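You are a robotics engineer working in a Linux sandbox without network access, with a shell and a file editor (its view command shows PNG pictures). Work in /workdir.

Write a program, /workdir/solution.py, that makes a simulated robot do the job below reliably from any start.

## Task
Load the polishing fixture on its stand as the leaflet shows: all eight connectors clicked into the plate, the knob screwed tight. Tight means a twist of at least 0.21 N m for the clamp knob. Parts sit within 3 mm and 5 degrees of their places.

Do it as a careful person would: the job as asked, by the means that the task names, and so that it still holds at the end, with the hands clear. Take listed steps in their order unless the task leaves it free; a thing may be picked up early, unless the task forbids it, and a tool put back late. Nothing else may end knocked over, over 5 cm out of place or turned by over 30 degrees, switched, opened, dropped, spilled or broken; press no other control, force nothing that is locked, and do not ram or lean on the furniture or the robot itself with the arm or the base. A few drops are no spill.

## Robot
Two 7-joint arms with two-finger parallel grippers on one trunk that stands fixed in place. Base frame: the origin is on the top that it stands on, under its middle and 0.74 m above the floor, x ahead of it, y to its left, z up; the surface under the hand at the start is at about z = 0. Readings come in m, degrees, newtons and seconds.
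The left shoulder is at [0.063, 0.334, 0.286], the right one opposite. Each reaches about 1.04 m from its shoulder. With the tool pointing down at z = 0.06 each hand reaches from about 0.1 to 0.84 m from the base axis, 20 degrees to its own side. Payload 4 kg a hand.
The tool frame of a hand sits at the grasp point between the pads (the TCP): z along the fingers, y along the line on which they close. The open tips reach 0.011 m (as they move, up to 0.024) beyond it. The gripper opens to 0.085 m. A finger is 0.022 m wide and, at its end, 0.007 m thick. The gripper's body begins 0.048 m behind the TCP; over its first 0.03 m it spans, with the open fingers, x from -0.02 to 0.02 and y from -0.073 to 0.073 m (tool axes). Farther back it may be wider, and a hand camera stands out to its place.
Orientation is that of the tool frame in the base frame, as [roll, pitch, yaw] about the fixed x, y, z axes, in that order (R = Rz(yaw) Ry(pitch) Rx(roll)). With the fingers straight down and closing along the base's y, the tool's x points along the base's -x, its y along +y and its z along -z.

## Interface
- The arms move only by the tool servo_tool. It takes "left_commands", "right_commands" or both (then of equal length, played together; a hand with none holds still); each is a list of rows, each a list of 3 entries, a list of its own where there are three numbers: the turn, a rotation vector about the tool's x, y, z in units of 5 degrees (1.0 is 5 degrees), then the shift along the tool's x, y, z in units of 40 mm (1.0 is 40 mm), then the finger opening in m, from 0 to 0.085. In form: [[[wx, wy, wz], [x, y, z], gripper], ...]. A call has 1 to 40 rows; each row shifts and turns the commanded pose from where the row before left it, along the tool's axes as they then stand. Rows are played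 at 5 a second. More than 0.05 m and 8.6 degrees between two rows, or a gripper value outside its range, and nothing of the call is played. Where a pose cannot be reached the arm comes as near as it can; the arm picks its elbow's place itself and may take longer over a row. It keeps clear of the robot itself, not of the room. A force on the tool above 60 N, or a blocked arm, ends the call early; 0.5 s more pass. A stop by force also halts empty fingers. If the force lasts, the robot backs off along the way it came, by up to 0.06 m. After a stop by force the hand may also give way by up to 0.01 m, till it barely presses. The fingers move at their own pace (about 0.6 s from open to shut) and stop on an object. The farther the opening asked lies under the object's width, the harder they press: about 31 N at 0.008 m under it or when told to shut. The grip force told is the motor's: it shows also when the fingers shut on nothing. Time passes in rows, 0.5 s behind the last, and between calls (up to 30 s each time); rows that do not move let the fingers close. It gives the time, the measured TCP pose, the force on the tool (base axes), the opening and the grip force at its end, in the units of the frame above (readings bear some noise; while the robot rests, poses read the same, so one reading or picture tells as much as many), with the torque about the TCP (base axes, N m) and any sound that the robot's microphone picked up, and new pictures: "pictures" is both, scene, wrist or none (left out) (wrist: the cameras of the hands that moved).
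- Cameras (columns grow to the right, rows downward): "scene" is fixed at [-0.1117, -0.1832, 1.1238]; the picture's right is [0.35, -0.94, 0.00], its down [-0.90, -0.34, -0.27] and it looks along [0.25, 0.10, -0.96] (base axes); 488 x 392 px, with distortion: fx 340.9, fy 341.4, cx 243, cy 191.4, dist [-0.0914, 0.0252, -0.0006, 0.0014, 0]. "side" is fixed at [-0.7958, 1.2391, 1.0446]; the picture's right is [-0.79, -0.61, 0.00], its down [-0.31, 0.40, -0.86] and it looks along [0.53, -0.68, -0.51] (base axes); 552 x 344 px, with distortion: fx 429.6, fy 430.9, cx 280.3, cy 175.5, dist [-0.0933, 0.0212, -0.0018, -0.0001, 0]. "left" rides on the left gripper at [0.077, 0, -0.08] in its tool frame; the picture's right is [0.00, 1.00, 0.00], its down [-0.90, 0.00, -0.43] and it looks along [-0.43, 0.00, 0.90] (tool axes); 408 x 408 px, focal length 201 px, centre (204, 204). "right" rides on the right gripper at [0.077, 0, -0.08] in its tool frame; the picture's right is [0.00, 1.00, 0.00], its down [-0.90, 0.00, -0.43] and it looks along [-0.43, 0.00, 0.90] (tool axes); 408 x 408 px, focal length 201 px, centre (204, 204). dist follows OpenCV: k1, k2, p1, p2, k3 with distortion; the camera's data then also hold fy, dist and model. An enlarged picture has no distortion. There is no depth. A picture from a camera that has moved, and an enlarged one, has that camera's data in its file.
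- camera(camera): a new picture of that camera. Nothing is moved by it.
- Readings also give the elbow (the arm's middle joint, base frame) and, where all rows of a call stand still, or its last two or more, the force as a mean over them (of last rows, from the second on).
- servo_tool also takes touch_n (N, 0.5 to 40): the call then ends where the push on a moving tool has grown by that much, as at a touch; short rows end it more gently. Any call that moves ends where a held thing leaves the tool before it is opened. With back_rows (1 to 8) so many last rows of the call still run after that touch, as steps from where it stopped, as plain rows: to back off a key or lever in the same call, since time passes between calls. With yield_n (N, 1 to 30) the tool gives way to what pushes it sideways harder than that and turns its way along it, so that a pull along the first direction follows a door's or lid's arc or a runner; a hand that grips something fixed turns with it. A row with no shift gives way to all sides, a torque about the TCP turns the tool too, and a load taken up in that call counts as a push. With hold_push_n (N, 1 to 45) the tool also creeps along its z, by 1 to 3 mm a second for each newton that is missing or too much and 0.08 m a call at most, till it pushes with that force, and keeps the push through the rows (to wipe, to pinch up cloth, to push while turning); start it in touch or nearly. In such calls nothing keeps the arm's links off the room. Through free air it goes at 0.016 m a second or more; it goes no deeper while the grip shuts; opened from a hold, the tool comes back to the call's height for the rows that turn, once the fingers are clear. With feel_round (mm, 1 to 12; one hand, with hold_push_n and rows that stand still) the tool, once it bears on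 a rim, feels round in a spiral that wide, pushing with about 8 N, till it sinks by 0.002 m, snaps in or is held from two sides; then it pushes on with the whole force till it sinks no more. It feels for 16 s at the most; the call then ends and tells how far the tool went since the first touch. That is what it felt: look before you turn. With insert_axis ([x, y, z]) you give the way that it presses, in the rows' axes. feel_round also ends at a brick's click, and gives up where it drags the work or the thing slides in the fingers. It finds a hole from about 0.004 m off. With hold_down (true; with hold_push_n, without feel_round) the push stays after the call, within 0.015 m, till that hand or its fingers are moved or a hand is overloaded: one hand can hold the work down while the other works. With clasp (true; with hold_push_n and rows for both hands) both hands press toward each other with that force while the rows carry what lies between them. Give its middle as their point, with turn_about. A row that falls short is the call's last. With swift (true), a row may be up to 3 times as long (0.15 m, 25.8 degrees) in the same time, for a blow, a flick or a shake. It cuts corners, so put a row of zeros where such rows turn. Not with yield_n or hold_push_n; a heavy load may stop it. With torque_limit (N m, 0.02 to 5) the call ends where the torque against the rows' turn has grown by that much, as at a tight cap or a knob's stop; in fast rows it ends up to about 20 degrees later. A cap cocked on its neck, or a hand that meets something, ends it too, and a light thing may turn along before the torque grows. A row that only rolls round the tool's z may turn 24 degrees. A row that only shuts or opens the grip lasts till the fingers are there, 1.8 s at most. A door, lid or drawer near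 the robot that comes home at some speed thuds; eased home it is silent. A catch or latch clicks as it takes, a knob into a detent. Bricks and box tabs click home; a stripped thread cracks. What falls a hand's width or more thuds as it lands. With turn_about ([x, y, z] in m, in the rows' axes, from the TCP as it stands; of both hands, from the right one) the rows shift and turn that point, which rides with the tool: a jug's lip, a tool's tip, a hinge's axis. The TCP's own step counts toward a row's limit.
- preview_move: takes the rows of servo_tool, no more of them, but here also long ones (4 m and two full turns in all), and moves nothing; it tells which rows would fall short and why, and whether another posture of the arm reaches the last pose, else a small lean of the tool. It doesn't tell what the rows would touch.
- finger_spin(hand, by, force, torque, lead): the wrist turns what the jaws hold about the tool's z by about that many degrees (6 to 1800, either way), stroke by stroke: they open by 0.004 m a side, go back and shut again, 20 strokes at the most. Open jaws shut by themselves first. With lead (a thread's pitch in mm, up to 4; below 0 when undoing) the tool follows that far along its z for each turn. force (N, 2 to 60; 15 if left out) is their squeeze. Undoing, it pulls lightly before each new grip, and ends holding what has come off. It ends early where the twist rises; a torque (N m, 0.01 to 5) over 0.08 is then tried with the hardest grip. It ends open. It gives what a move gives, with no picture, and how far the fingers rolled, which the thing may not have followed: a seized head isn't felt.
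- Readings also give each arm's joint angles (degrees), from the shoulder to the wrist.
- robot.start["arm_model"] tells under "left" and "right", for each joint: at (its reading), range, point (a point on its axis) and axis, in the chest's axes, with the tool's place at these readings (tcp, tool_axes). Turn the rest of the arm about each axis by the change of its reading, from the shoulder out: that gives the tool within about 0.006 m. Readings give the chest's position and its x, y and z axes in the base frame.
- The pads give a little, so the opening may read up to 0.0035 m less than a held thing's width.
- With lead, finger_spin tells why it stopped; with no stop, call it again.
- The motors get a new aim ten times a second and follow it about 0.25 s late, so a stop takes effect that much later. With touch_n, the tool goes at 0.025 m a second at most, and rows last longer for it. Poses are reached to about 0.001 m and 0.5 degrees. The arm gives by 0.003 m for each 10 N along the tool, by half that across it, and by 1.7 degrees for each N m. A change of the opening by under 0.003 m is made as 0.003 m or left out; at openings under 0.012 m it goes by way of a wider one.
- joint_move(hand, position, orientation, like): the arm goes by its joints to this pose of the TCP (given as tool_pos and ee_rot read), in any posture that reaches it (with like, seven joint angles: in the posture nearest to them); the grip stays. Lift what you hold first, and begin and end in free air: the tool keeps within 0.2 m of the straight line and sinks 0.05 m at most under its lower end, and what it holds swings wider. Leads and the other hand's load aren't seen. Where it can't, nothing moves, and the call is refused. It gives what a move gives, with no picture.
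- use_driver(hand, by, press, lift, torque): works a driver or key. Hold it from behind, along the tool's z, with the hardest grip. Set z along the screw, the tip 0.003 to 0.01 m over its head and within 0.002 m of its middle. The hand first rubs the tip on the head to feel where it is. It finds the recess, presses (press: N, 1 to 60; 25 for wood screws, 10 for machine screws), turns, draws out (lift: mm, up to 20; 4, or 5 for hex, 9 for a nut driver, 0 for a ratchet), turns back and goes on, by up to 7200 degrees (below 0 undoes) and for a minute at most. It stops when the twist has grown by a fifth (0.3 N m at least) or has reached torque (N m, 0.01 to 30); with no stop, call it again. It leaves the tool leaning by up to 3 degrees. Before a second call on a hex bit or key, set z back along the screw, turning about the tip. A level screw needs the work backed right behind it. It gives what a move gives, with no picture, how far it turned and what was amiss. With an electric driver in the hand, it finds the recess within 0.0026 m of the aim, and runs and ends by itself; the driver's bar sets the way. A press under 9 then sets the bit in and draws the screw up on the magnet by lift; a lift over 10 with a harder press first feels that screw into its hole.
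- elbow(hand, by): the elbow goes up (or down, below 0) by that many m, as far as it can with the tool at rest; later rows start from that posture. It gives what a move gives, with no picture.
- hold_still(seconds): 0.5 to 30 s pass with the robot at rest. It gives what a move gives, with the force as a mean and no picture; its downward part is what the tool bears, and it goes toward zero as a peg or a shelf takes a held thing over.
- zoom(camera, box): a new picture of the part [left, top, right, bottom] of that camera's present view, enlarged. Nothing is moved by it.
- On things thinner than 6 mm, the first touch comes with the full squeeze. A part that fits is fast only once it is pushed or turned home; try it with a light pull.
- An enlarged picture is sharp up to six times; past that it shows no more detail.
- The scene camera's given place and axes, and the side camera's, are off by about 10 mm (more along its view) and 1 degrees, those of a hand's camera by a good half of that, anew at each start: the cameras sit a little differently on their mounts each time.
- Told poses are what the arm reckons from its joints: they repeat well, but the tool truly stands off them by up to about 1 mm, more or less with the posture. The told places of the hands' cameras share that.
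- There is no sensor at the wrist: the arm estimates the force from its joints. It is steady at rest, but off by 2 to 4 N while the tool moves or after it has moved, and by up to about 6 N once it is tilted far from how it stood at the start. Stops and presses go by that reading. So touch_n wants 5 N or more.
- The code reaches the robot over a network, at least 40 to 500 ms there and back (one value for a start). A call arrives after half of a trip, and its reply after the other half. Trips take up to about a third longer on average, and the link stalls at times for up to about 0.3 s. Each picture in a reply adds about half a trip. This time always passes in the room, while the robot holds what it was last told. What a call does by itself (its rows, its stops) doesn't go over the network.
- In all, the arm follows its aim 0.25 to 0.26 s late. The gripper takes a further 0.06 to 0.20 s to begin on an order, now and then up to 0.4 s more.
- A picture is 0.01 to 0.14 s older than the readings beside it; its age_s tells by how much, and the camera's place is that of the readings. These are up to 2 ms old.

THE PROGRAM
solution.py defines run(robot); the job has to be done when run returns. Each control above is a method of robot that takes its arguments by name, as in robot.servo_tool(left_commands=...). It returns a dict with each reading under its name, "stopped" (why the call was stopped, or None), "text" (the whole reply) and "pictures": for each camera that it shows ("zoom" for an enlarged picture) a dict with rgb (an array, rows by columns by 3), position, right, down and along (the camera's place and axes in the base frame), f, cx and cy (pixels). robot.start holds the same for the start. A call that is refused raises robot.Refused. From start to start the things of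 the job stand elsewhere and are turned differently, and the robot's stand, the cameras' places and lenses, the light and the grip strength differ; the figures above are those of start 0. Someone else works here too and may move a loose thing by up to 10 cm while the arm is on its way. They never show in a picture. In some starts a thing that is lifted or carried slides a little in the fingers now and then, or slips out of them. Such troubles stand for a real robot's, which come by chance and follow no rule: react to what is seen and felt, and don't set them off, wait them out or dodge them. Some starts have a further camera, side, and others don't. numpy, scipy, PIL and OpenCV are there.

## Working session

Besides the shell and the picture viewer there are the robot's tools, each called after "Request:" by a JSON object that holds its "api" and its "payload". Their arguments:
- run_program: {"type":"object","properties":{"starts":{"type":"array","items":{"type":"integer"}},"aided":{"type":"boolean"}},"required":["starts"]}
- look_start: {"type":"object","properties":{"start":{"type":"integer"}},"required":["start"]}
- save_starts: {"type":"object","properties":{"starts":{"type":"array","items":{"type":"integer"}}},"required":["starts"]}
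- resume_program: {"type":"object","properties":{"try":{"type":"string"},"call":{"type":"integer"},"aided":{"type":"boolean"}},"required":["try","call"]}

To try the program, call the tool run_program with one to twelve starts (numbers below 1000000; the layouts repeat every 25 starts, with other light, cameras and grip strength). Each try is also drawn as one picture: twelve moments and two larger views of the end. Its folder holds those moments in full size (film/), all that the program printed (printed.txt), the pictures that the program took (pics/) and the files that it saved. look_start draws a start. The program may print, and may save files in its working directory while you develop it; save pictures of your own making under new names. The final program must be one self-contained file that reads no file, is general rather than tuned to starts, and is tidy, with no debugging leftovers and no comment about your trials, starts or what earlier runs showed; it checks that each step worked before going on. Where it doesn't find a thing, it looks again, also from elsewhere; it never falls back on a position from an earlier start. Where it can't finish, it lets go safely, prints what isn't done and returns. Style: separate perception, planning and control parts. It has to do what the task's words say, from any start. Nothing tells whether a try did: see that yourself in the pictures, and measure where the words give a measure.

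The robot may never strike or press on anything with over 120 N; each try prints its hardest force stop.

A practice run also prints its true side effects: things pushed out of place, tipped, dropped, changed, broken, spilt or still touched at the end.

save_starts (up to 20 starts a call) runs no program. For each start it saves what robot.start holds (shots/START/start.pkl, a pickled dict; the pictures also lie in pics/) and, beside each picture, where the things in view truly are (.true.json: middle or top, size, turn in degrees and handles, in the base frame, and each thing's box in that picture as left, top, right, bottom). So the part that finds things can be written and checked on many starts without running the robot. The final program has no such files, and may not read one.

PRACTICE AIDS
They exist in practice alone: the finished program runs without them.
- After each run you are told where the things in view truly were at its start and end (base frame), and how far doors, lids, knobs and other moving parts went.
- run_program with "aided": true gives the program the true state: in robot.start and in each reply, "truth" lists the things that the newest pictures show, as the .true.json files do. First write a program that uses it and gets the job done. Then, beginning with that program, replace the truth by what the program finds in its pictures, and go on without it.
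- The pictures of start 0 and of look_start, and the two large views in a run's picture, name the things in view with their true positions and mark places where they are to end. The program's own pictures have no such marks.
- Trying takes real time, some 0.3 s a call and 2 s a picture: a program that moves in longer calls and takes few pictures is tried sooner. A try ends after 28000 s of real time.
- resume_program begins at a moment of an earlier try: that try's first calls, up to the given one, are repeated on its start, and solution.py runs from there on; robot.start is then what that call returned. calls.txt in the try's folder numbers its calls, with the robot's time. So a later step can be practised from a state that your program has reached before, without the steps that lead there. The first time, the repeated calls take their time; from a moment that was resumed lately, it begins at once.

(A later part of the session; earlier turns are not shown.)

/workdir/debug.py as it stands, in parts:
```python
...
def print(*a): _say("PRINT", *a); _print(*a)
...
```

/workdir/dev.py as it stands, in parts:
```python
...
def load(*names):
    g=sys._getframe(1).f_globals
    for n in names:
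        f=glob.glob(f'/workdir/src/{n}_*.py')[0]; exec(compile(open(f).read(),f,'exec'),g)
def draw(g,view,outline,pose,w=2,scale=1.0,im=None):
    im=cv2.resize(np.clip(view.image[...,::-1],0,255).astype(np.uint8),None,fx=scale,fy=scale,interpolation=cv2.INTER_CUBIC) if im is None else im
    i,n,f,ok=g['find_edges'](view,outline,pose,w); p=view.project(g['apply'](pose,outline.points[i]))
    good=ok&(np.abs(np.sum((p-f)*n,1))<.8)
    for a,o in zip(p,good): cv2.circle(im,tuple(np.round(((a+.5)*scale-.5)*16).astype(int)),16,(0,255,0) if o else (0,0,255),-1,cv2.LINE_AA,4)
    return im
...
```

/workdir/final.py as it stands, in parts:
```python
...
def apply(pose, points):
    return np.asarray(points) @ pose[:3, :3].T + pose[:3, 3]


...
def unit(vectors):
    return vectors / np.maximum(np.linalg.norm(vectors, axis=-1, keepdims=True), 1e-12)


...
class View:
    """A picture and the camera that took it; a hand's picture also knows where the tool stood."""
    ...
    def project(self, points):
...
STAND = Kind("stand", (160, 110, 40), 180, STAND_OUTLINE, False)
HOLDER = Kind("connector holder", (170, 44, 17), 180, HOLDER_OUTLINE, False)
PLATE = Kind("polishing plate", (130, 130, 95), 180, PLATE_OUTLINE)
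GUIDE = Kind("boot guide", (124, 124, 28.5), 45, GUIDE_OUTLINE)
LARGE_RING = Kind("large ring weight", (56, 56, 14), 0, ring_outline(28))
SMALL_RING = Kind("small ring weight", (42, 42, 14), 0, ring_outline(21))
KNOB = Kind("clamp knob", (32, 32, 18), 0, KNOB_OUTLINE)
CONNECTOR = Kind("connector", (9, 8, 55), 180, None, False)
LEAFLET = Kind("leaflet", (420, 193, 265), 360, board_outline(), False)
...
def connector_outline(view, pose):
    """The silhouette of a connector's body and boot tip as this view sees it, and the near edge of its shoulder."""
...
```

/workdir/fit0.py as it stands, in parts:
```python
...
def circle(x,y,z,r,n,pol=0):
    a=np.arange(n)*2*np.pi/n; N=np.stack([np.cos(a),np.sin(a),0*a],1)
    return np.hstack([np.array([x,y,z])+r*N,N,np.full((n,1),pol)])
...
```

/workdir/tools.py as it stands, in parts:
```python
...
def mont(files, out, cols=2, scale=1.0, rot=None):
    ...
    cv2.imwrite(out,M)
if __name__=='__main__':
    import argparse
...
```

View /workdir/runs/012_start3/film.png

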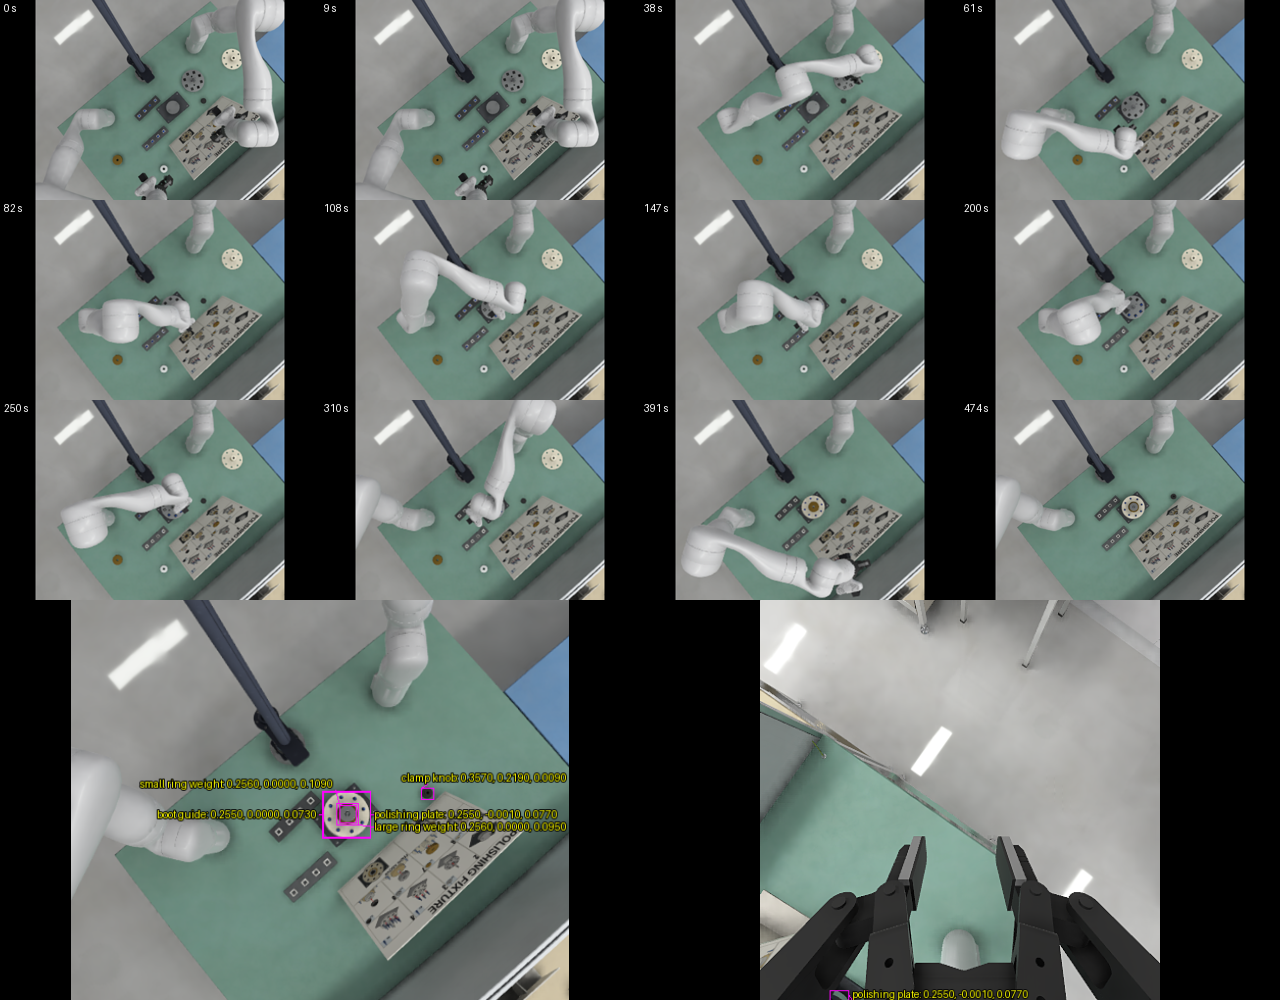

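```bash
cd /workdir && cat > lv.py <<'EOF'
# view logged pictures: python3 lv.py run n n n ... [-c cols] [-s scale] [-n (no overlay)]
from dev import *
G=globals(); load('a','b','c','d','d2','e','f','g')
KINDS={k.name:k for k in (STAND,HOLDER,PLATE,GUIDE,LARGE_RING,SMALL_RING,KNOB,CONNECTOR,LEAFLET)}
_C={}
def log(run):
    if run not in _C: _C[run]=pickle.load(open(f'/workdir/runs/{run}/log.pkl','rb'))
    return _C[run]
def view_of(e):
    pic=dict(e['pic'],rgb=cv2.imdecode(np.frombuffer(e['jpg'],np.uint8),1)[...,::-1])
    return View(pic,e['mount'],e['gap']) if e['mount'] is not None else View(pic,drift=e['drift'])
def picture(e,overlay=True,scale=1.0,gamma=1.0):
    v=view_of(e); im=cv2.resize((255*(np.clip(v.image[...,::-1],0,255)/255)**gamma).astype(np.uint8),None,fx=scale,fy=scale,interpolation=cv2.INTER_CUBIC)
    if overlay:
        for tag,name,pin,pout,s in e['fits']:
            k=KINDS[name]; o=k.outline or connector_outline(v,pout)
            im=draw(G,v,o,pout,scale=scale,im=im)
    cv2.putText(im,str(e['n']),(4,16),0,.55,(0,255,255),2)
    return im
if __name__=='__main__':
    a=sys.argv[1:]; opt=lambda k,d:(float(a.pop(a.index(k)+1)),a.remove(k))[0] if k in a else d
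    c=int(opt('-c',3)); s=opt('-s',1.0); gm=opt('-g',1.0); ov='-n' not in a; a=[x for x in a if x!='-n']
    L=log(a[0]); mont([picture(L[int(n)-1],ov,s,gm) for n in a[1:]],'v/a.png',c,1)
EOF
sed -n 1,40p tools.py; python3 lv.py 012_start3 93 94 95 96 97 -g 0.6
```

```text
import sys, cv2, numpy as np
def mont(files, out, cols=2, scale=1.0, rot=None):
    ims=[cv2.imread(f) if isinstance(f,str) else f for f in files]
    if rot: ims=[cv2.rotate(i,cv2.ROTATE_180) for i in ims]
    if scale!=1: ims=[cv2.resize(i,None,fx=scale,fy=scale,interpolation=cv2.INTER_CUBIC) for i in ims]
    h=max(i.shape[0] for i in ims); w=max(i.shape[1] for i in ims)
    rows=(len(ims)+cols-1)//cols
    M=np.zeros((rows*h,cols*w,3),np.uint8)
    for k,i in enumerate(ims):
        r,c=divmod(k,cols); M[r*h:r*h+i.shape[0],c*w:c*w+i.shape[1]]=i
    cv2.imwrite(out,M)
if __name__=='__main__':
    import argparse
    p=argparse.ArgumentParser(); p.add_argument('out'); p.add_argument('files',nargs='+'); p.add_argument('-c',type=int,default=2); p.add_argument('-s',type=float,default=1); p.add_argument('-r',action='store_true')
    a=p.parse_args(); mont(a.files,a.out,a.c,a.s,a.r)
```

View /workdir/v/a.png

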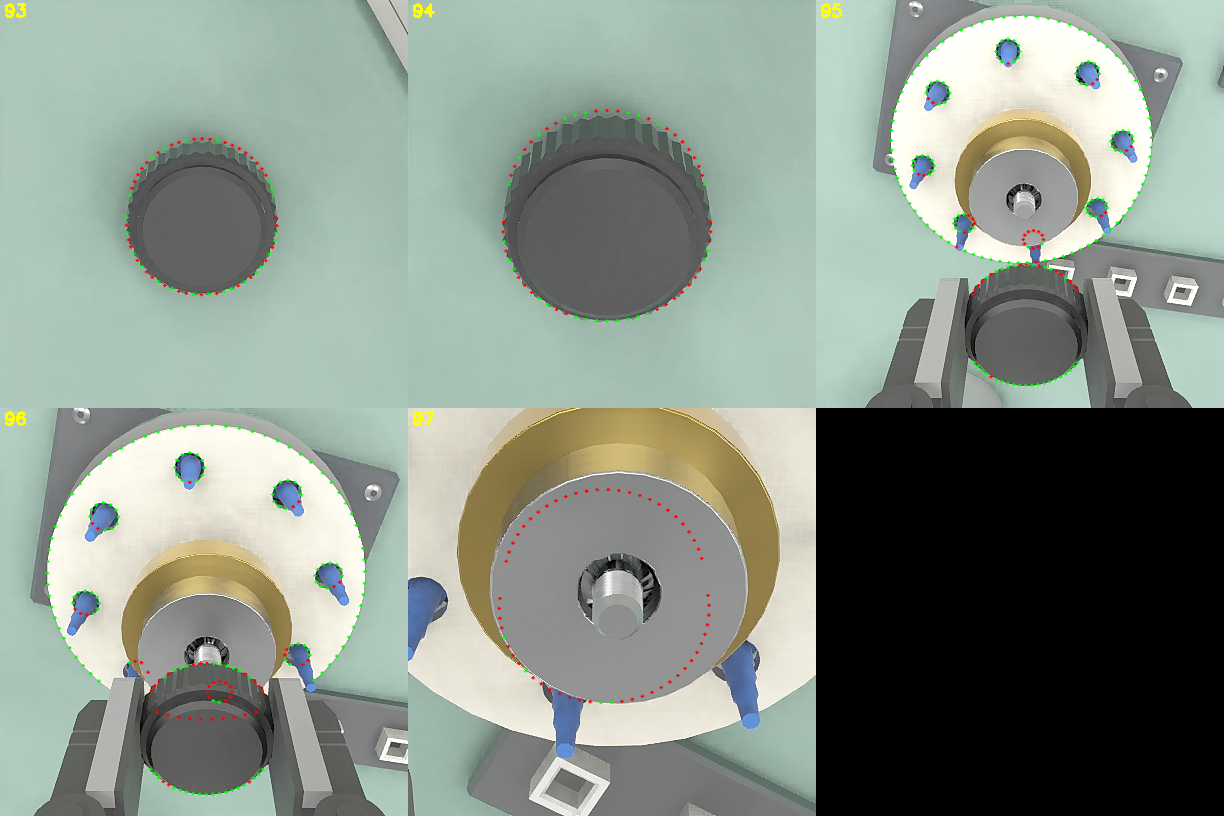

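```bash
cd /workdir && grep -h "held#\|PLACE conn" runs/012_start3/debug.txt | cut -c1-130 | head -50; echo; grep -h "held#\|PLACE conn" runs/012_start0/debug.txt | cut -c1-130 | head -20
```

```text
[40 t49]   held#23 polishing plate d[ 0.36 -0.1  -0.25] r[-0.06  0.15 -0.1 ] s0.93/0.86 at [257.34   0.47 144.98]
[43 t51]   held#24 polishing plate d[ 0.09  0.7  -0.08] r[-0.01 -0.    0.05] s0.94/0.86 at [256.1   -0.39  53.56]
[57 t70] PLACE connector right y270 t0 c3 [300.67 -18.13  33.48] 
[59 t72]   held#29 connector d[-0.34  0.12 -0.34] r[ 0.02 -1.46  0.01] s0.64/0.42 at [300.03 -17.42 145.05]
[62 t74]   held#30 connector d[ 0.11  0.02 -0.26] r[-0.03  0.81  0.03] s0.63/0.41 at [300.99 -19.    57.12]
[84 t106] PLACE connector right y180 t0 c4 [274.61  44.61  33.53] 
[86 t108]   held#35 connector d[-1.1   0.01  0.11] r[-0.07 -1.81  0.03] s0.61/0.49 at [274.69  45.87 144.54]
[89 t111]   held#36 connector d[ 0.06 -0.41 -0.34] r[-0.02 -1.37 -0.02] s0.68/0.49 at [274.32  43.49  58.58]
[108 t136] PLACE connector right y180 t0 c4 [274.55 -44.43  33.6 ] 
[110 t139]   held#41 connector d[-0.6  -0.31 -0.8 ] r[-0.11 -1.55  0.01] s0.69/0.49 at [274.72 -44.78 145.42]
[113 t142]   held#42 connector d[  4.9   -0.   -11.16] r[ 0. 30. -0.] s0.00/0.00 at [273.82 -50.52  69.14]
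[129 t166] PLACE connector right y270 t0 c4 [300.46  17.29  33.4 ] 
[131 t169]   held#47 connector d[-1.02  0.26 -0.71] r[-0.01 -1.63 -0.  ] s0.62/0.43 at [299.57  17.44 144.4 ]
[134 t171]   held#48 connector d[ 0.07 -0.12  0.66] r[ 0.03  0.65 -0.03] s0.59/0.44 at [300.76  17.71  56.63]
[150 t204] PLACE connector right y270 t0 c4 [211.86 -18.92  33.44] 
[152 t205]   held#53 connector d[-0.58  0.3  -1.02] r[ 0.01 -1.51  0.02] s0.63/0.42 at [210.47 -18.97 144.82]
[155 t208]   held#54 connector d[0.69 0.08 0.69] r[-0.02  1.2   0.02] s0.55/0.45 at [212.07 -18.98  56.84]
[174 t232] PLACE connector right y270 t0 c4 [211.73  18.03  33.54] 
[176 t234]   held#59 connector d[-0.41  0.5  -0.96] r[ 0.02 -1.08  0.02] s0.48/0.42 at [210.37  17.79 145.02]
[179 t236]   held#60 connector d[-0.27  0.05  0.13] r[ 0.   0.3 -0. ] s0.56/0.38 at [212.06  17.77  57.67]
[199 t264] PLACE connector right y180 t15 c1 [238.29  43.84  33.75] 
[201 t267]   held#65 connector d[-0.46  0.   -0.21] r[-0.03 -1.03  0.04] s0.55/0.32 at [238.46  44.78 144.16]
[204 t270]   held#66 connector d[-0.01 -0.38 -0.03] r[-0.02  0.14  0.01] s0.48/0.33 at [238.72  43.74  57.69]
[225 t308] PLACE connector left y180 t0 c3 [236.94 -44.82  33.79] 
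[227 t310]   held#71 connector d[-0.7  -0.02 -0.45] r[-0.15 -1.85  0.08] s0.69/0.49 at [236.75 -44.78 144.71]
[230 t312]   held#72 connector d[ 0.05 -0.43  0.4 ] r[-0.08  0.81  0.05] s0.70/0.52 at [237.29 -43.15  57.42]
[250 t341]   held#77 boot guide d[-1.13 -0.89  0.4 ] r[ 0.05 -0.27 -0.14] s0.84/0.76 at [255.74   0.94 145.14]
[253 t342]   held#78 boot guide d[0.26 0.05 0.18] r[-0.07 -0.    0.04] s0.80/0.76 at [255.93   0.08 139.  ]
[272 t377]   held#83 large ring weight d[-0.04  0.25 -0.09] r[-0.09 -0.01  0.19] s0.85/0.76 at [255.35   0.51 147.88]
[275 t379]   held#84 large ring weight d[-0.31 -0.1   0.1 ] r[-0.02  0.07  0.04] s0.83/0.76 at [254.47  -0.41 140.26]
[295 t411]   held#89 small ring weight d[ 0.15  0.12 -0.  ] r[-0.2   0.76  0.01] s0.67/0.76 at [254.19  -0.47 160.86]
[298 t413]   held#90 small ring weight d[-0.59  0.02  0.33] r[-0.22 -0.02  0.02] s0.62/0.76 at [255.72  -0.02 140.54]
[314 t437]   held#95 clamp knob d[-3.96  0.33  4.47] r[ 0.05 -2.02  0.01] s0.64/0.70 at [251.25  -1.19 171.99]
[317 t439]   held#96 clamp knob d[-0.27 -0.17 -0.17] r[ 0.02 -0.05  0.01] s0.62/0.70 at [255.79   0.1  139.74]

[38 t45]   held#23 polishing plate d[-0.06  0.14  0.18] r[-0.09 -0.09 -0.04] s0.91/0.83 at [256.57   0.95 145.05]
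[41 t47]   held#24 polishing plate d[ 0.11 -0.01  0.02] r[-0.09  0.06  0.04] s0.94/0.83 at [255.12  -0.6   54.04]
[55 t64] PLACE connector right y0 t0 c4 [274.08 -43.45  33.63] 
[57 t66]   held#29 connector d[-1.29  0.26  0.5 ] r[ 0.03 -1.54  0.01] s0.62/0.42 at [273.83 -44.45 145.13]
[60 t68]   held#30 connector d[-0.25 -0.22  0.46] r[-0.01  0.84 -0.02] s0.62/0.42 at [274.53 -43.74  57.25]
[80 t108] PLACE connector right y0 t0 c4 [273.75  45.26  33.79] 
[82 t110]   held#35 connector d[-0.55  0.34  0.24] r[ 0.02 -1.36  0.  ] s0.66/0.45 at [273.44  44.94 144.83]
[85 t112]   held#36 connector d[  5.57   0.   -10.51] r[-0. 30. -0.] s0.00/0.00 at [274.66  49.8   68.18]
[106 t140] PLACE connector right y270 t0 c4 [299.71  18.39  33.76] 
[108 t142]   held#41 connector d[-2.37 -0.14  2.14] r[-0.02 -7.48  0.04] s0.40/0.45 at [295.88  18.8  143.1 ]
[111 t144]   held#42 connector d[-1.69  0.3   1.17] r[ 0.02 -3.08  0.  ] s0.43/0.42 at [297.66  19.07  56.07]
[113 t145]   held#43 connector d[-0.95 -0.36  1.02] r[-0.04 -2.43  0.02] s0.33/0.41 at [298.3   19.48  47.74]
[128 t162] PLACE connector right y270 t0 c4 [299.01  19.22  33.92] 
[130 t163]   held#44 connector d[-6.34  0.   -6.99] r[-0.01 -9.96  0.02] s0.30/0.29 at [289.72  19.09 151.07]
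[133 t165]   held#45 connector d[-6.06  0.   -7.61] r[-0.   -8.75  0.  ] s0.30/0.30 at [292.66  19.5   65.38]
[144 t178] PLACE connector right y270 t0 c4 [299.01  19.22  33.92] 
[146 t180]   held#46 connector d[-6.04 -0.52 -9.13] r[  0.02 -11.19  -0.04] s0.39/0.33 at [290.23  19.69 153.57]
[149 t182]   held#47 connector d[-7.49 -0.6  -7.55] r[ -0.02 -11.23   0.  ] s0.39/0.35 at [291.23  19.5   64.14]
[154 t189] PLACE connector right y270 t0 c4 [299.01  19.22  33.92] 
[156 t190]   held#48 connector d[-6.49 -0.   -8.86] r[  0.02 -12.18  -0.04] s0.30/0.29 at [289.64  19.96 153.16]
```

```bash
cd /workdir && sed -n '44,137p' runs/012_start3/debug.txt | grep -v "fit#\|held#" | sed 's/stopped in row \([0-9]*\) ([a-z ]*): the force on the tool changed by as much as was asked.*/TOUCH/' | cut -c1-260
```

```text
[48 t58] PICK connector right y270 t0 c4 [ 325.54 -125.37    7.8 ]
[49 t61]   joint r  [ 325.4 -125.5  186. ] F[-0.7  0.8  1.1] g36.3 dq1 q[ 36.  13.  -1. 117.   0.  50. -36.]   
[53 t64]   servo r  [ 325.3 -125.9   95.1] F[ 0.4 -0.2  1.2] g17.0   
[55 t67]   servo r {'touch_n': 9} [ 324.5 -126.4   48.2] F[-1.2  0.   0.5] g17.0   
[56 t68]   servo r  [ 324.4 -126.3   48.3] F[-1.4 -0.4  0. ] g8.7   
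[57 t70]   servo r  [ 324.6 -126.6  186.4] F[-1.4  0.3 -0.9] g8.7   
[57 t70] PLACE connector right y270 t0 c3 [300.67 -18.13  33.48] 
[58 t72]   joint r  [300.5 -17.3 185.5] F[ 0.  -1.3  0.5] g8.7 dq1 q[ 52.  20.  -1. 107.   0.  53. -53.]   
[61 t74]   servo r  [300.3 -18.5  97.3] F[-0.4  0.1 -0.1] g8.7   
[63 t76]   servo r  [299.3 -17.1  88.5] F[-0.2  0.3  0.3] g8.7   
[64 t77]   servo r  [300.5 -17.9  86.7] F[-0.5  0.8  0.9] g8.7   
[65 t78]   servo r {'touch_n': 13} [301.3 -18.4  84. ] F[ 0.4 -0.1  2.6] g8.7 TOUCH
[66 t82]   servo r {'hold_push_n': 12, 'feel_round': 4, 'insert_axis': [-0.01570731731182068, -0.005235317883555825, 0.9998629264201789]} [299.6 -18.4  78.4] F[-0.9 -0.2  2.8] g8.7 stopped in row 2 (right hand): it sank and bears again, or is held from two sid
[67 t84]   servo r  [299.6 -18.3  78. ] F[-2.8 -2.6 15.1] g8.7   
[68 t85]   servo r  [299.5 -18.2  77.5] F[-3.4 -3.4 17.5] g8.7   
[69 t86]   servo r  [300.3 -18.3  76.1] F[-2.8 -3.9 18.8] g8.7   
[70 t87]   servo r  [300.8 -18.1  75.5] F[-3.  -5.5 23. ] g8.7   
[71 t88]   servo r  [300.3 -18.   72.1] F[-2.  -3.7 20.9] g8.7  ['heard: snap'] 
[72 t89]   servo r  [300.  -18.1  72.4] F[-1.2 -0.3  1.4] g8.7   
[73 t90]   servo r  [300.3 -17.8  72.4] F[-0.5  0.4  0.3] g16.7   
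[74 t92]   servo r  [300.5 -17.3 185.5] F[-0.4  0.9 -0.5] g16.7   
[75 t92] PICK connector right y180 t0 c1 [ 327.16 -210.14    7.51]
[76 t96]   joint r  [ 326.9 -210.3  185.7] F[-0.6  1.   0.1] g16.7 dq4 q[  60.    8.   42.  125.   -7.   49. -103.]   
[80 t99]   servo r  [ 327.  -210.7   95.6] F[-0.3  0.1  2.6] g16.7   
[82 t102]   servo r {'touch_n': 9} [ 327.3 -210.3   48.1] F[-0.3  1.   1.1] g16.7   
[83 t104]   servo r  [ 327.7 -210.3   48.3] F[0.  0.8 0.9] g8.1   
[84 t106]   servo r  [ 327.3 -210.5  186.8] F[-0.6  1.3 -1. ] g8.1   
[84 t106] PLACE connector right y180 t0 c4 [274.61  44.61  33.53] 
[85 t108]   joint r  [274.7  45.2 185.3] F[-0.6 -0.6  1. ] g8.1 dq1 q[  90.   28.   44.  101.  -22.   60. -128.]   
[88 t111]   servo r  [274.  44.  99.] F[-0.7  0.1  0.2] g8.1   
[90 t112]   servo r  [273.7  46.1  87.7] F[-0.8 -1.2  0.6] g8.1   
[91 t113]   servo r  [274.   46.   87.2] F[ 0.5  0.7 -0.2] g8.1   
[92 t115]   servo r {'touch_n': 13} [274.4  45.6  77. ] F[ 0.6  0.2 -0.4] g8.1 TOUCH
[93 t117]   servo r  [274.4  45.6  76.8] F[-1.  -3.  12.3] g8.1   
[94 t118]   servo r  [274.5  46.   75.8] F[-1.2 -2.3 15.2] g8.1   
[95 t119]   servo r  [274.6  45.7  73.4] F[-1.3 -1.5 14.9] g8.1  ['heard: snap'] 
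[96 t120]   servo r  [274.4  45.4  73.6] F[-0.4  1.3  0.6] g8.1   
[97 t121]   servo r  [274.3  45.4  74.9] F[-0.8  1.4  0.5] g16.7   
[98 t123]   servo r  [274.2  45.9 186.1] F[-0.6  0.4 -1.6] g16.7   
[99 t123] PICK connector right y180 t0 c1 [ 328.58 -252.44    7.66]
[100 t126]   joint r  [ 328.5 -252.   185.5] F[-0.6  0.6 -0.1] g16.7 dq1 q[ 56.   7.  44. 127.  -6.  48. -96.]   
[104 t129]   servo r  [ 328.9 -253.8   95.6] F[-0.6 -0.5 -0.6] g16.7   
[106 t132]   servo r {'touch_n': 9} [ 329.2 -251.6   48.6] F[-1.   0.1  0. ] g16.7   
[107 t134]   servo r  [ 329.2 -251.5   48.5] F[-1.   0.  -0.1] g8.1   
[108 t136]   servo r  [ 329.4 -251.5  186.2] F[-1.3 -0.2 -0.7] g8.1   
[108 t136] PLACE connector right y180 t0 c4 [274.55 -44.43  33.6 ] 
[109 t139]   joint r  [274.4 -44.2 185.3] F[ 0.7 -0.6 -0.6] g8.1 dq0 q[  69.   16.   20.  114.   -7.   52. -135.]   
[112 t142]   servo r  [273.3 -44.3  97.7] F[-0.4  0.4  0. ] g8.1   
[114 t143]   servo r  [273.9 -43.4  87.5] F[-0.1  0.3  0.6] g8.1   
[115 t144]   servo r  [274.1 -43.3  85.8] F[-0.8  0.3  0.6] g8.1   
[116 t146]   servo r {'touch_n': 13} [273.8 -43.6  73.4] F[-1.7 -0.2  1.7] g8.1 TOUCH
[117 t147]   servo r  [273.8 -43.6  73.4] F[-1.8 -0.2  1.3] g8.1   
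[118 t148]   servo r  [273.8 -43.6  73.4] F[-1.6 -0.1  1.1] g16.7   
[119 t150]   servo r  [273.8 -44.  184.7] F[-0.1  1.1 -1.1] g16.7   
[120 t150] PICK connector right y270 t0 c1 [ 326.08 -168.67    7.81]
[121 t156]   joint r  [ 326.1 -168.5  185.4] F[-0.5  1.1 -0.5] g16.7 dq3 q[ -5.  14. -42. 120.  12.  50. -43.]   
[125 t159]   servo r  [ 326.4 -168.3   95.3] F[-0.5  0.1  0.6] g16.7   
[127 t162]   servo r {'touch_n': 9} [ 325.4 -168.7   48.3] F[-0.5  0.2  1.1] g16.7   
[128 t164]   servo r  [ 326.2 -167.9   49.3] F[-0.8 -0.8  1.1] g8.7   
[129 t166]   servo r  [ 325.4 -168.1  185.9] F[-1.3 -0.1 -1. ] g8.7   
[129 t166] PLACE connector right y270 t0 c4 [300.46  17.29  33.4 ] 
[130 t169]   joint r  [300.5  17.7 185.4] F[-0.5 -1.5 -0.6] g8.7 dq3 q[ 26.  29. -42. 101.  22.  59. -77.]   
[133 t171]   servo r  [300.6  17.7  98.3] F[-0.6 -0.2 -0.3] g8.7   
[135 t173]   servo r  [300.8  17.8  89.6] F[-1.   0.4 -0.1] g8.7   
[136 t174]   servo r {'touch_n': 13} [300.4  18.4  84.1] F[-2.  -1.5  0.3] g8.7 TOUCH
[137 t187]   servo r {'hold_push_n': 12, 'feel_round': 4, 'insert_axis': [-0.015707317311820675, -0.005235317883555823, 0.9998629264201788]} [299.   16.4  74.4] F[0.  0.3 0.6] g9.3 stopped in row 2 (right hand): it sank and bears again, or is held from two sid
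[138 t188]   servo r  [299.   16.5  74.4] F[0.3 0.6 0.3] g9.3   
[139 t190]   servo r  [299.   16.5  74.4] F[0.1 0.4 1. ] g16.7   
[140 t192]   servo r  [298.8  16.7 186.5] F[-0.4 -0.2 -1.8] g16.7   
```

```bash
cd /workdir && cat > hv.py <<'EOF'
# rectified views of the held part: python3 hv.py run n...
from lv import *
def rect(v,size=420,f=1500,centre=(0,0,0.008)):
    T=v.tool; c=apply(T,centre); z=unit(c-v.eye); x=unit(T[:3,1]-z*(z@T[:3,1])); y=np.cross(z,x)
    u,w=np.meshgrid(np.arange(size//2)-size/4,np.arange(int(size*1.4))-size*.7)
    P=v.eye+z+u[...,None]/f*x+w[...,None]/f*y
    im=cv2.remap(v.image[...,::-1].copy(),v.project(P).astype(np.float32),None,cv2.INTER_CUBIC)
    def pr(p):
        d=p-v.eye; return np.stack([d@x/(d@z)*f+size/4,d@y/(d@z)*f+size*.7],-1)
    return (255*(np.clip(im,0,255)/255)**.7).astype(np.uint8),pr
if __name__=='__main__':
    ims=[]
    for a in sys.argv[1:]:
        if '_' in a: L=log(a); continue
        e=L[int(a)-1]; v=view_of(e); im,pr=rect(v)
        for tag,name,pin,pout,s in e['fits']:
            if tag=='held':
                o=KINDS[name].outline or connector_outline(v,pin)
                for p in pr(apply(pin,o.points)): cv2.circle(im,tuple(np.round(p*16).astype(int)),14,(0,255,255),-1,cv2.LINE_AA,4)
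        cv2.putText(im,a,(4,16),0,.55,(0,255,255),2); ims.append(im)
    mont(ims,'v/a.png',min(len(ims),7),1)
EOF
python3 hv.py 012_start0 29 30 35 36 41 42 43  012_start3 29 30 35 36 41 42 47
```

```text
(no output)
```

View /workdir/v/a.png

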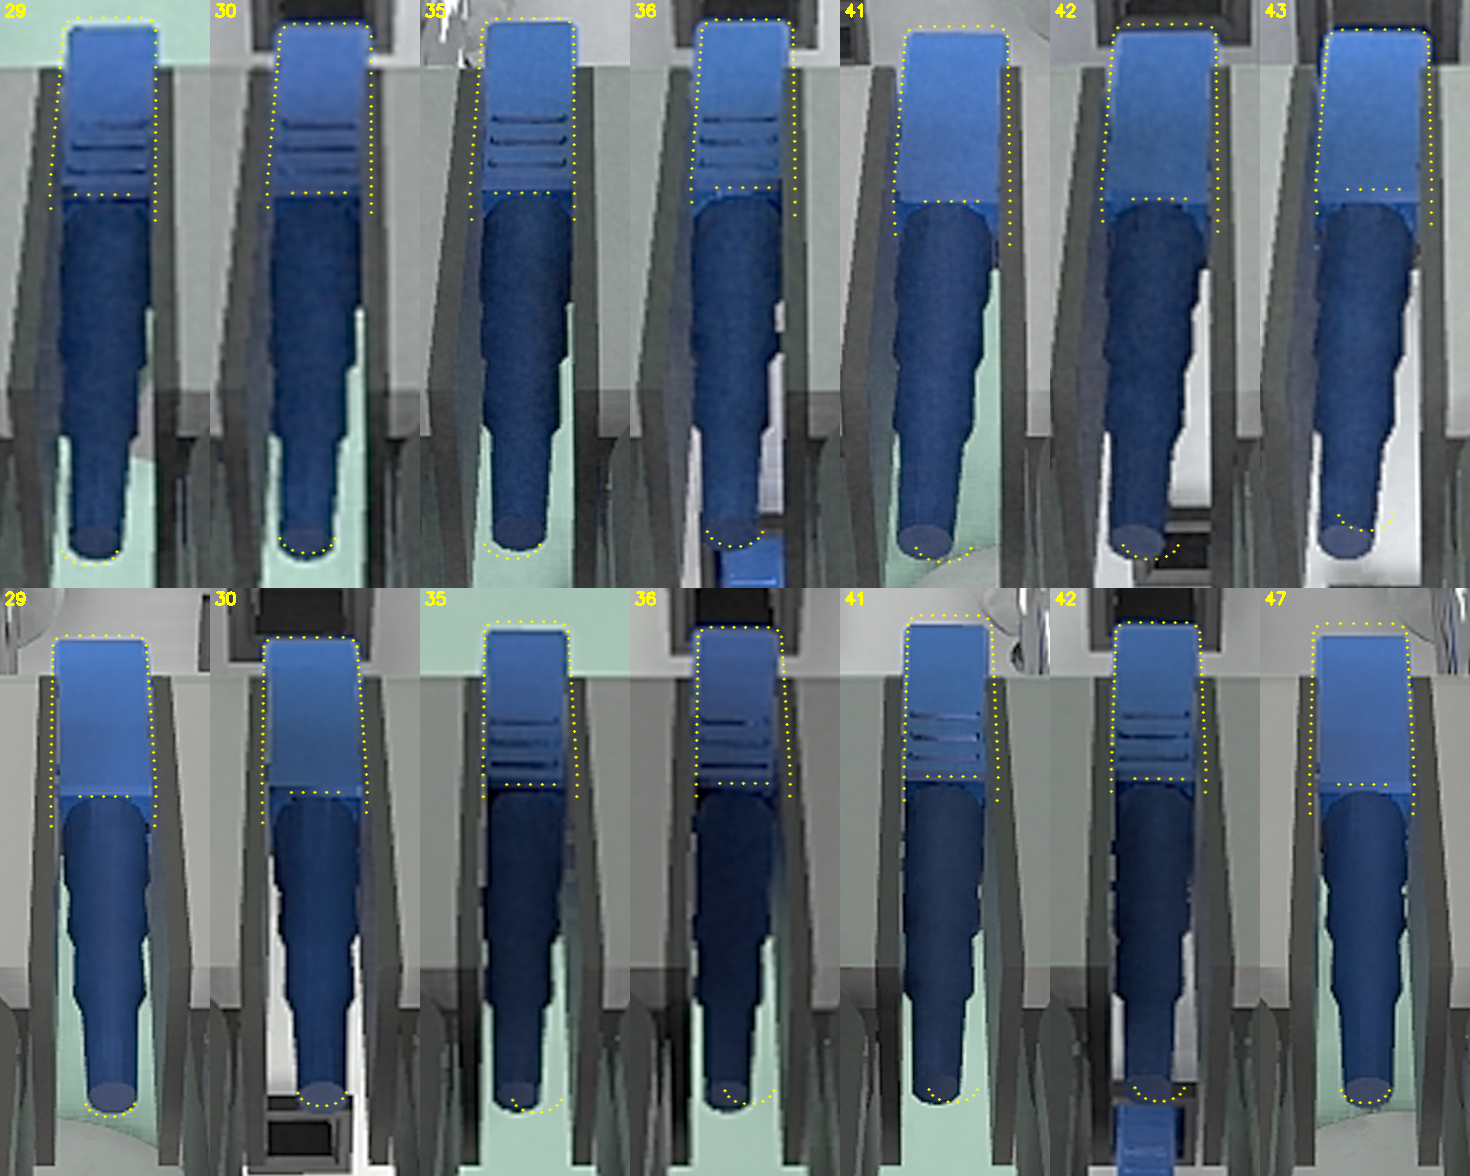

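```bash
cd /workdir
cat > solution.py <<'EOF'
import numpy as np, pickle
def run(robot):
    out=[]
    def go(tag,rows,**k):
        r=robot.servo_tool(right_commands=[[[0,0,0],[x/40,y/40,z/40],0.085] for x,y,z in rows],pictures="none",**k)
        out.append((tag,np.sum(rows,0),r["right_tool_pos"],r["right_ee_rot"],r["t"],r["right_force"]))
    go("down",[(0,0,30)]*4)
    for n in range(14):
        go("up",[(0,0,-10)]*2); go("still",[(0,0,0)]*2)
        go("d10",[(0,0,5)]*2); go("d2",[(0,0,2)]); go("d8t",[(0,0,4)]*2,touch_n=13)
    for n in range(10):
        go("x+",[(.6,0,0)]); go("x-",[(-.6,0,0)])
    for n in range(6):
        go("still",[(0,0,0)]*5)
    pickle.dump(out,open("noise.pkl","wb"))
EOF
```

```text
(no output)
```

Request:
{"api": "run_program", "payload": {"starts": [0]}}

```text
start 0: the program ran to its end; ended at 90 s after 97 calls; force stops 0; side effects: none; picture: runs/013_start0/film.png
truly, at the start (base frame, m): polishing plate middle [0.221, 0.239, 0.047], turned 32.0 degrees; boot guide middle [0.197, 0.452, 0.015], turned -12.0 degrees; large ring weight middle [0.296, -0.411, 0.007], turned -36.0 degrees; small ring weight middle [0.011, -0.189, 0.007], turned -132.0 degrees; cured connector middle [0.213, -0.131, 0.036], turned -86.0 degrees; cured connector middle [0.216, -0.173, 0.036], turned -86.0 degrees; cured connector middle [0.219, -0.215, 0.036], turned -86.0 degrees; cured connector middle [0.221, -0.257, 0.036], turned -86.0 degrees; cured connector middle [0.341, -0.121, 0.036], turned -112.0 degrees; cured connector middle [0.326, -0.16, 0.036], turned -112.0 degrees; cured connector middle [0.31, -0.199, 0.036], turned -112.0 degrees; cured connector middle [0.295, -0.238, 0.036], turned -112.0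 degrees; clamp knob middle [0.121, -0.059, 0.009], turned -91.0 degrees; leaflet middle [0.509, -0.003, 0.133], turned -93.0 degrees; far connector holder middle [0.318, -0.179, 0.009], turned -112.0 degrees; near connector holder middle [0.217, -0.194, 0.009], turned -86.0 degrees
truly, at the end (base frame, m): polishing plate middle [0.221, 0.239, 0.047], turned 32.0 degrees; boot guide middle [0.197, 0.452, 0.015], turned -12.0 degrees; large ring weight middle [0.296, -0.411, 0.007], turned -36.0 degrees; small ring weight middle [0.011, -0.189, 0.007], turned -132.0 degrees; cured connector middle [0.213, -0.131, 0.036], turned -86.0 degrees; cured connector middle [0.216, -0.173, 0.036], turned -86.0 degrees; cured connector middle [0.219, -0.215, 0.036], turned -86.0 degrees; cured connector middle [0.221, -0.257, 0.036], turned -86.0 degrees; cured connector middle [0.341, -0.121, 0.036], turned -112.0 degrees; cured connector middle [0.326, -0.16, 0.036], turned -112.0 degrees; cured connector middle [0.31, -0.199, 0.036], turned -112.0 degrees; cured connector middle [0.295, -0.238, 0.036], turned -112.0 degrees; clamp knob middle [0.121, -0.059, 0.009], turned -91.0 degrees; far connector holder middle [0.318, -0.179, 0.009], turned -112.0 degrees; near connector holder middle [0.217, -0.194, 0.009], turned -86.0 degrees; leaflet middle [0.509, -0.003, 0.133], turned -93.0 degrees
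```

```bash
cd /workdir && python3 -c "
import pickle,numpy as np
np.set_printoptions(precision=1,suppress=True,linewidth=200)
o=pickle.load(open('runs/013_start0/noise.pkl','rb'))
cmd=np.array([351.2,-296.5,346.2]); E=[]
for tag,d,p,r,t,F in o:
    cmd=cmd+d*(-1,1,-1); E.append(np.array(p)*1e3-cmd)
E=np.array(E)
for k in list(range(0,26))+list(range(71,97)): print(o[k][0],round(o[k][4],1),E[k],np.array(o[k][3])%360-(180,0,180), np.array(o[k][5]))
print(E[1:71].std(0),E[1:71].mean(0))
for tag in ('up','still','d10','d2','d8t'):
    i=[k for k in range(1,71) if o[k][0]==tag]; print(tag,E[i].std(0).round(2).tolist(),(E[i]-E[np.array(i)-1]).std(0).round(2).tolist())
"
```

```text
down 1.4 [-0.3 -0.1 -0.4] [  0.  359.9   0. ] [ 0.3  0.8 -1.5]
up 2.3 [ 0.  -0.1 -0.2] [0.  0.1 0. ] [ 1.   1.1 -0.6]
still 3.3 [ 0.   0.  -0.4] [0. 0. 0.] [ 0.9  1.1 -0.7]
d10 4.2 [ 0.2 -0.2 -0.1] [0. 0. 0.] [ 0.   1.9 -0.5]
d2 5.0 [ 0.1 -0.1 -0.4] [0. 0. 0.] [-0.1  1.7 -0.9]
d8t 5.9 [-0.3  0.  -0.5] [0. 0. 0.] [-1.   1.5 -1.4]
up 6.9 [-0.2 -0.1  0.1] [0.  0.1 0. ] [ 0.3  1.  -2.4]
still 7.9 [-0.2  0.  -0.2] [0. 0. 0.] [ 0.3  0.8 -2.2]
d10 8.8 [ 0.2 -0.4 -0.2] [0. 0. 0.] [-1.6  0.5 -0.7]
d2 9.6 [-0.3 -0.3 -0.6] [0. 0. 0.] [-1.1  1.2 -1.3]
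d8t 10.5 [-0.2 -0.2 -0.4] [0. 0. 0.] [ 0.   0.9 -0.4]
up 11.5 [-0.2  0.2  0.5] [0. 0. 0.] [-0.6  2.2 -0.6]
still 12.4 [-0.1  0.   0.2] [0. 0. 0.] [-0.3  2.  -0.8]
d10 13.4 [ 0.5  0.  -0.4] [0. 0. 0.] [-0.3  0.7  0.3]
d2 14.2 [ 0.2  0.1 -0.1] [0. 0. 0.] [0.1 0.6 1.1]
d8t 15.1 [-0.1  0.1  0. ] [0. 0. 0.] [0.3 0.5 0.2]
up 16.1 [-0.1 -0.3  0. ] [0.  0.1 0. ] [ 1.6  0.5 -0.5]
still 17.0 [-0.1 -0.2 -0.2] [0. 0. 0.] [ 1.5  0.5 -0.5]
d10 18.0 [ 0.3 -0.3 -0.2] [0. 0. 0.] [1.1 1.1 2.1]
d2 18.8 [ 0.3 -0.3 -0.7] [0. 0. 0.] [0.4 1.3 2.5]
d8t 19.7 [ 0.1 -0.1 -0.1] [0. 0. 0.] [0.3 0.4 1.6]
up 20.7 [-0.5 -0.1 -0.4] [0.  0.1 0. ] [-0.1  0.9 -0.6]
still 21.6 [-0.4  0.  -0.5] [0. 0. 0.] [-0.4  0.9 -0.7]
d10 22.6 [-0.2 -0.3 -0.5] [0. 0. 0.] [0.7 2.3 0.5]
d2 23.3 [-0.3 -0.4 -0.5] [0. 0. 0.] [0.5 1.1 0.5]
d8t 24.3 [ 0.4  0.5 -0.2] [0. 0. 0.] [0.2 0.5 0.5]
x+ 66.3 [ 0.5 -0.3  0. ] [0. 0. 0.] [1.4 0.  0. ]
x- 67.1 [-0.1 -0.3  0. ] [0. 0. 0.] [ 1.5 -0.1 -0.2]
x+ 67.8 [ 0.5 -0.3  0. ] [0. 0. 0.] [ 1.3 -0.2  0. ]
x- 68.6 [-0.1 -0.3  0. ] [0. 0. 0.] [ 1.3 -0.1 -0.2]
x+ 69.4 [ 0.5 -0.3  0. ] [0. 0. 0.] [1.2 0.1 0. ]
x- 70.1 [-0.1 -0.3  0. ] [0. 0. 0.] [ 1.3 -0.1 -0.1]
x+ 70.9 [ 0.5 -0.3  0. ] [0. 0. 0.] [ 1.3 -0.1 -0.2]
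x- 71.6 [-0.1 -0.3  0. ] [0. 0. 0.] [ 1.1  0.  -0.1]
x+ 72.4 [ 0.5 -0.3  0. ] [0. 0. 0.] [ 1.3  0.  -0.1]
x- 73.2 [-0.1 -0.3  0. ] [0. 0. 0.] [ 1.4  0.  -0.4]
x+ 73.9 [ 0.5 -0.3  0. ] [0. 0. 0.] [ 1.4  0.1 -0.1]
x- 74.7 [-0.1 -0.3  0. ] [0. 0. 0.] [ 1.3 -0.2  0. ]
x+ 75.4 [ 0.5 -0.3  0. ] [0. 0. 0.] [ 1.4  0.  -0.2]
x- 76.2 [-0.1 -0.3  0. ] [0. 0. 0.] [ 1.4  0.1 -0.3]
x+ 76.9 [ 0.5 -0.3  0. ] [0. 0. 0.] [1.3 0.3 0.1]
x- 77.7 [-0.1 -0.3  0. ] [0. 0. 0.] [ 1.2  0.1 -0.1]
x+ 78.5 [ 0.5 -0.3  0. ] [0. 0. 0.] [ 1.2 -0.1  0. ]
x- 79.2 [-0.1 -0.3  0. ] [0. 0. 0.] [ 1.4  0.  -0.2]
x+ 80.0 [ 0.5 -0.3  0. ] [0. 0. 0.] [ 1.4 -0.2 -0.1]
x- 80.7 [-0.1 -0.3  0. ] [0. 0. 0.] [ 1.4 -0.2 -0.4]
still 82.3 [-0.1 -0.3  0. ] [0. 0. 0.] [ 1.2  0.  -0.1]
still 83.8 [-0.1 -0.3  0. ] [0. 0. 0.] [ 1.4 -0.1 -0.1]
still 85.4 [-0.1 -0.3  0. ] [0. 0. 0.] [1.6 0.  0. ]
still 87.0 [-0.1 -0.3  0. ] [0. 0. 0.] [ 1.2 -0.1 -0.3]
still 88.5 [-0.1 -0.3  0. ] [0. 0. 0.] [ 1.4  0.3 -0.2]
still 90.1 [-0.1 -0.3  0. ] [0. 0. 0.] [ 1.2  0.  -0.1]
[0.2 0.2 0.3] [-0.1 -0.1 -0.2]
up [0.18, 0.21, 0.31] [0.21, 0.24, 0.43]
still [0.15, 0.16, 0.23] [0.07, 0.1, 0.14]
d10 [0.19, 0.21, 0.18] [0.16, 0.22, 0.24]
d2 [0.24, 0.17, 0.26] [0.17, 0.21, 0.28]
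d8t [0.21, 0.23, 0.28] [0.33, 0.3, 0.41]
```

```bash
cd /workdir && cat > solution.py <<'EOF'
import numpy as np, pickle
def run(robot):
    out=[]; p0=np.array(robot.start["right_tool_pos"]); rng=np.random.default_rng(1)
    def go(rows,**k):
        r=robot.servo_tool(right_commands=[[[0,0,0],[x/40,y/40,z/40],0.085] for x,y,z in rows],pictures="none",**k)
        return np.array(r["right_tool_pos"])*1e3
    for n in range(10):
        p=np.array([.25,-.15,.3])+rng.uniform(-.04,.04,3); yaw=180+rng.uniform(-40,40)
        r=robot.joint_move(hand="right",position=p.tolist(),orientation=[180,0,yaw])
        E=[np.array(r["right_tool_pos"])*1e3-p*1e3]
        for d in (40,10,-10,10,-10,-40):
            E.append(go([(0,0,d/2)]*2)-p*1e3)
        out.append(np.array(E))
    pickle.dump(out,open("noise.pkl","wb"))
EOF
```

```text
(no output)
```

Request:
{"api": "run_program", "payload": {"starts": [3]}}

```text
start 3: the program ran to its end; ended at 93 s after 70 calls; force stops 0; side effects: none; picture: runs/014_start3/film.png
truly, at the start (base frame, m): polishing plate middle [0.213, 0.188, 0.047], turned 156.0 degrees; boot guide middle [0.264, 0.451, 0.015], turned 110.0 degrees; large ring weight middle [0.281, -0.431, 0.007], turned 53.0 degrees; small ring weight middle [0.486, -0.26, 0.007], turned -78.0 degrees; cured connector middle [0.161, -0.05, 0.036], turned -86.0 degrees; cured connector middle [0.164, -0.092, 0.036], turned -86.0 degrees; cured connector middle [0.167, -0.134, 0.036], turned -86.0 degrees; cured connector middle [0.323, -0.126, 0.036], turned -88.0 degrees; cured connector middle [0.325, -0.168, 0.036], turned -88.0 degrees; cured connector middle [0.326, -0.21, 0.036], turned -88.0 degrees; cured connector middle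 [0.328, -0.252, 0.036], turned -88.0 degrees; clamp knob middle [0.339, 0.158, 0.009], turned -15.0 degrees; leaflet middle [0.492, 0.058, 0.133], turned -88.0 degrees; far connector holder middle [0.326, -0.189, 0.009], turned -88.0 degrees; near connector holder middle [0.166, -0.113, 0.009], turned -86.0 degrees
truly, at the end (base frame, m): polishing plate middle [0.213, 0.188, 0.047], turned 156.0 degrees; boot guide middle [0.264, 0.451, 0.015], turned 110.0 degrees; large ring weight middle [0.281, -0.431, 0.007], turned 53.0 degrees; small ring weight middle [0.486, -0.26, 0.007], turned -78.0 degrees; cured connector middle [0.161, -0.05, 0.036], turned -86.0 degrees; cured connector middle [0.164, -0.092, 0.036], turned -86.0 degrees; cured connector middle [0.167, -0.134, 0.036], turned -86.0 degrees; cured connector middle [0.17, -0.176, 0.036], turned -86.0 degrees; cured connector middle [0.323, -0.126, 0.036], turned -88.0 degrees; cured connector middle [0.325, -0.168, 0.036], turned -88.0 degrees; cured connector middle [0.326, -0.21, 0.036], turned -88.0 degrees; cured connector middle [0.328, -0.252, 0.036], turned -88.0 degrees; clamp knob middle [0.339, 0.158, 0.009], turned -15.0 degrees; leaflet middle [0.492, 0.058, 0.133], turned -88.0 degrees; near connector holder middle [0.166, -0.113, 0.009], turned -86.0 degrees; far connector holder middle [0.326, -0.189, 0.009], turned -88.0 degrees
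```

```bash
cd /workdir && python3 -c "
import pickle,numpy as np
np.set_printoptions(precision=2,suppress=True,linewidth=200)
o=np.array(pickle.load(open('runs/014_start3/noise.pkl','rb')))[:,:,:2]
for e in o: print(e[0],'| mean after',e[1:].mean(0),'sd',e[1:].std(0), e[1:,0],e[1:,1])
print('sd vs request',o[:,1:].std((0,1)),'sd vs measured',(o[:,1:]-o[:,:1]).std((0,1)),'joint err',o[:,0].std(0))
"
```

```text
[-0.35  0.26] | mean after [-0.11  0.11] sd [0.3  0.33] [-0.25 -0.25 -0.25 -0.25  0.55 -0.25] [-0.44  0.36  0.36 -0.24  0.26  0.36]
[ 0.25 -0.07] | mean after [-0.26  0.05] sd [0.2  0.48] [-0.15 -0.35  0.05 -0.15 -0.55 -0.45] [ 0.83 -0.07  0.53 -0.27 -0.17 -0.57]
[0.23 0.3 ] | mean after [-0.05  0.01] sd [0.25 0.3 ] [-0.47 -0.27  0.13  0.13 -0.07  0.23] [-0.2 -0.5  0.4  0.3  0.1 -0. ]
[-0.58 -0.07] | mean after [-0.38 -0.02] sd [0.2  0.38] [-0.68 -0.08 -0.58 -0.28 -0.38 -0.28] [-0.07  0.43 -0.07  0.43 -0.17 -0.67]
[-0.12 -0.05] | mean after [-0.07 -0.1 ] sd [0.1  0.14] [-0.02  0.08 -0.12 -0.12 -0.02 -0.22] [ 0.05  0.05 -0.35 -0.15 -0.15 -0.05]
[-0.03  0.07] | mean after [-0.03  0.22] sd [0.1  0.08] [ 0.07 -0.03 -0.03  0.07 -0.23 -0.03] [0.17 0.17 0.27 0.17 0.37 0.17]
[ 0.27 -0.18] | mean after [ 0.18 -0.05] sd [0.12 0.44] [ 0.17 -0.03  0.17  0.37  0.27  0.17] [-0.88  0.32  0.22  0.12  0.32 -0.38]
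[-0.15 -0.39] | mean after [-0.17 -0.19] sd [0.24 0.22] [-0.35  0.15 -0.25 -0.55  0.05 -0.05] [-0.19 -0.59 -0.29 -0.09  0.11 -0.09]
[0.02 0.27] | mean after [-0.21  0.03] sd [0.24 0.12] [-0.38  0.12 -0.48 -0.08 -0.48  0.02] [-0.13  0.17 -0.13  0.17  0.07  0.07]
[ 0.13 -0.09] | mean after [ 0.15 -0.14] sd [0.2  0.21] [ 0.03  0.33  0.43  0.23  0.03 -0.17] [-0.29  0.21 -0.09  0.01 -0.29 -0.39]
sd vs request [0.26 0.32] sd vs measured [0.3  0.34] joint err [0.26 0.21]
```

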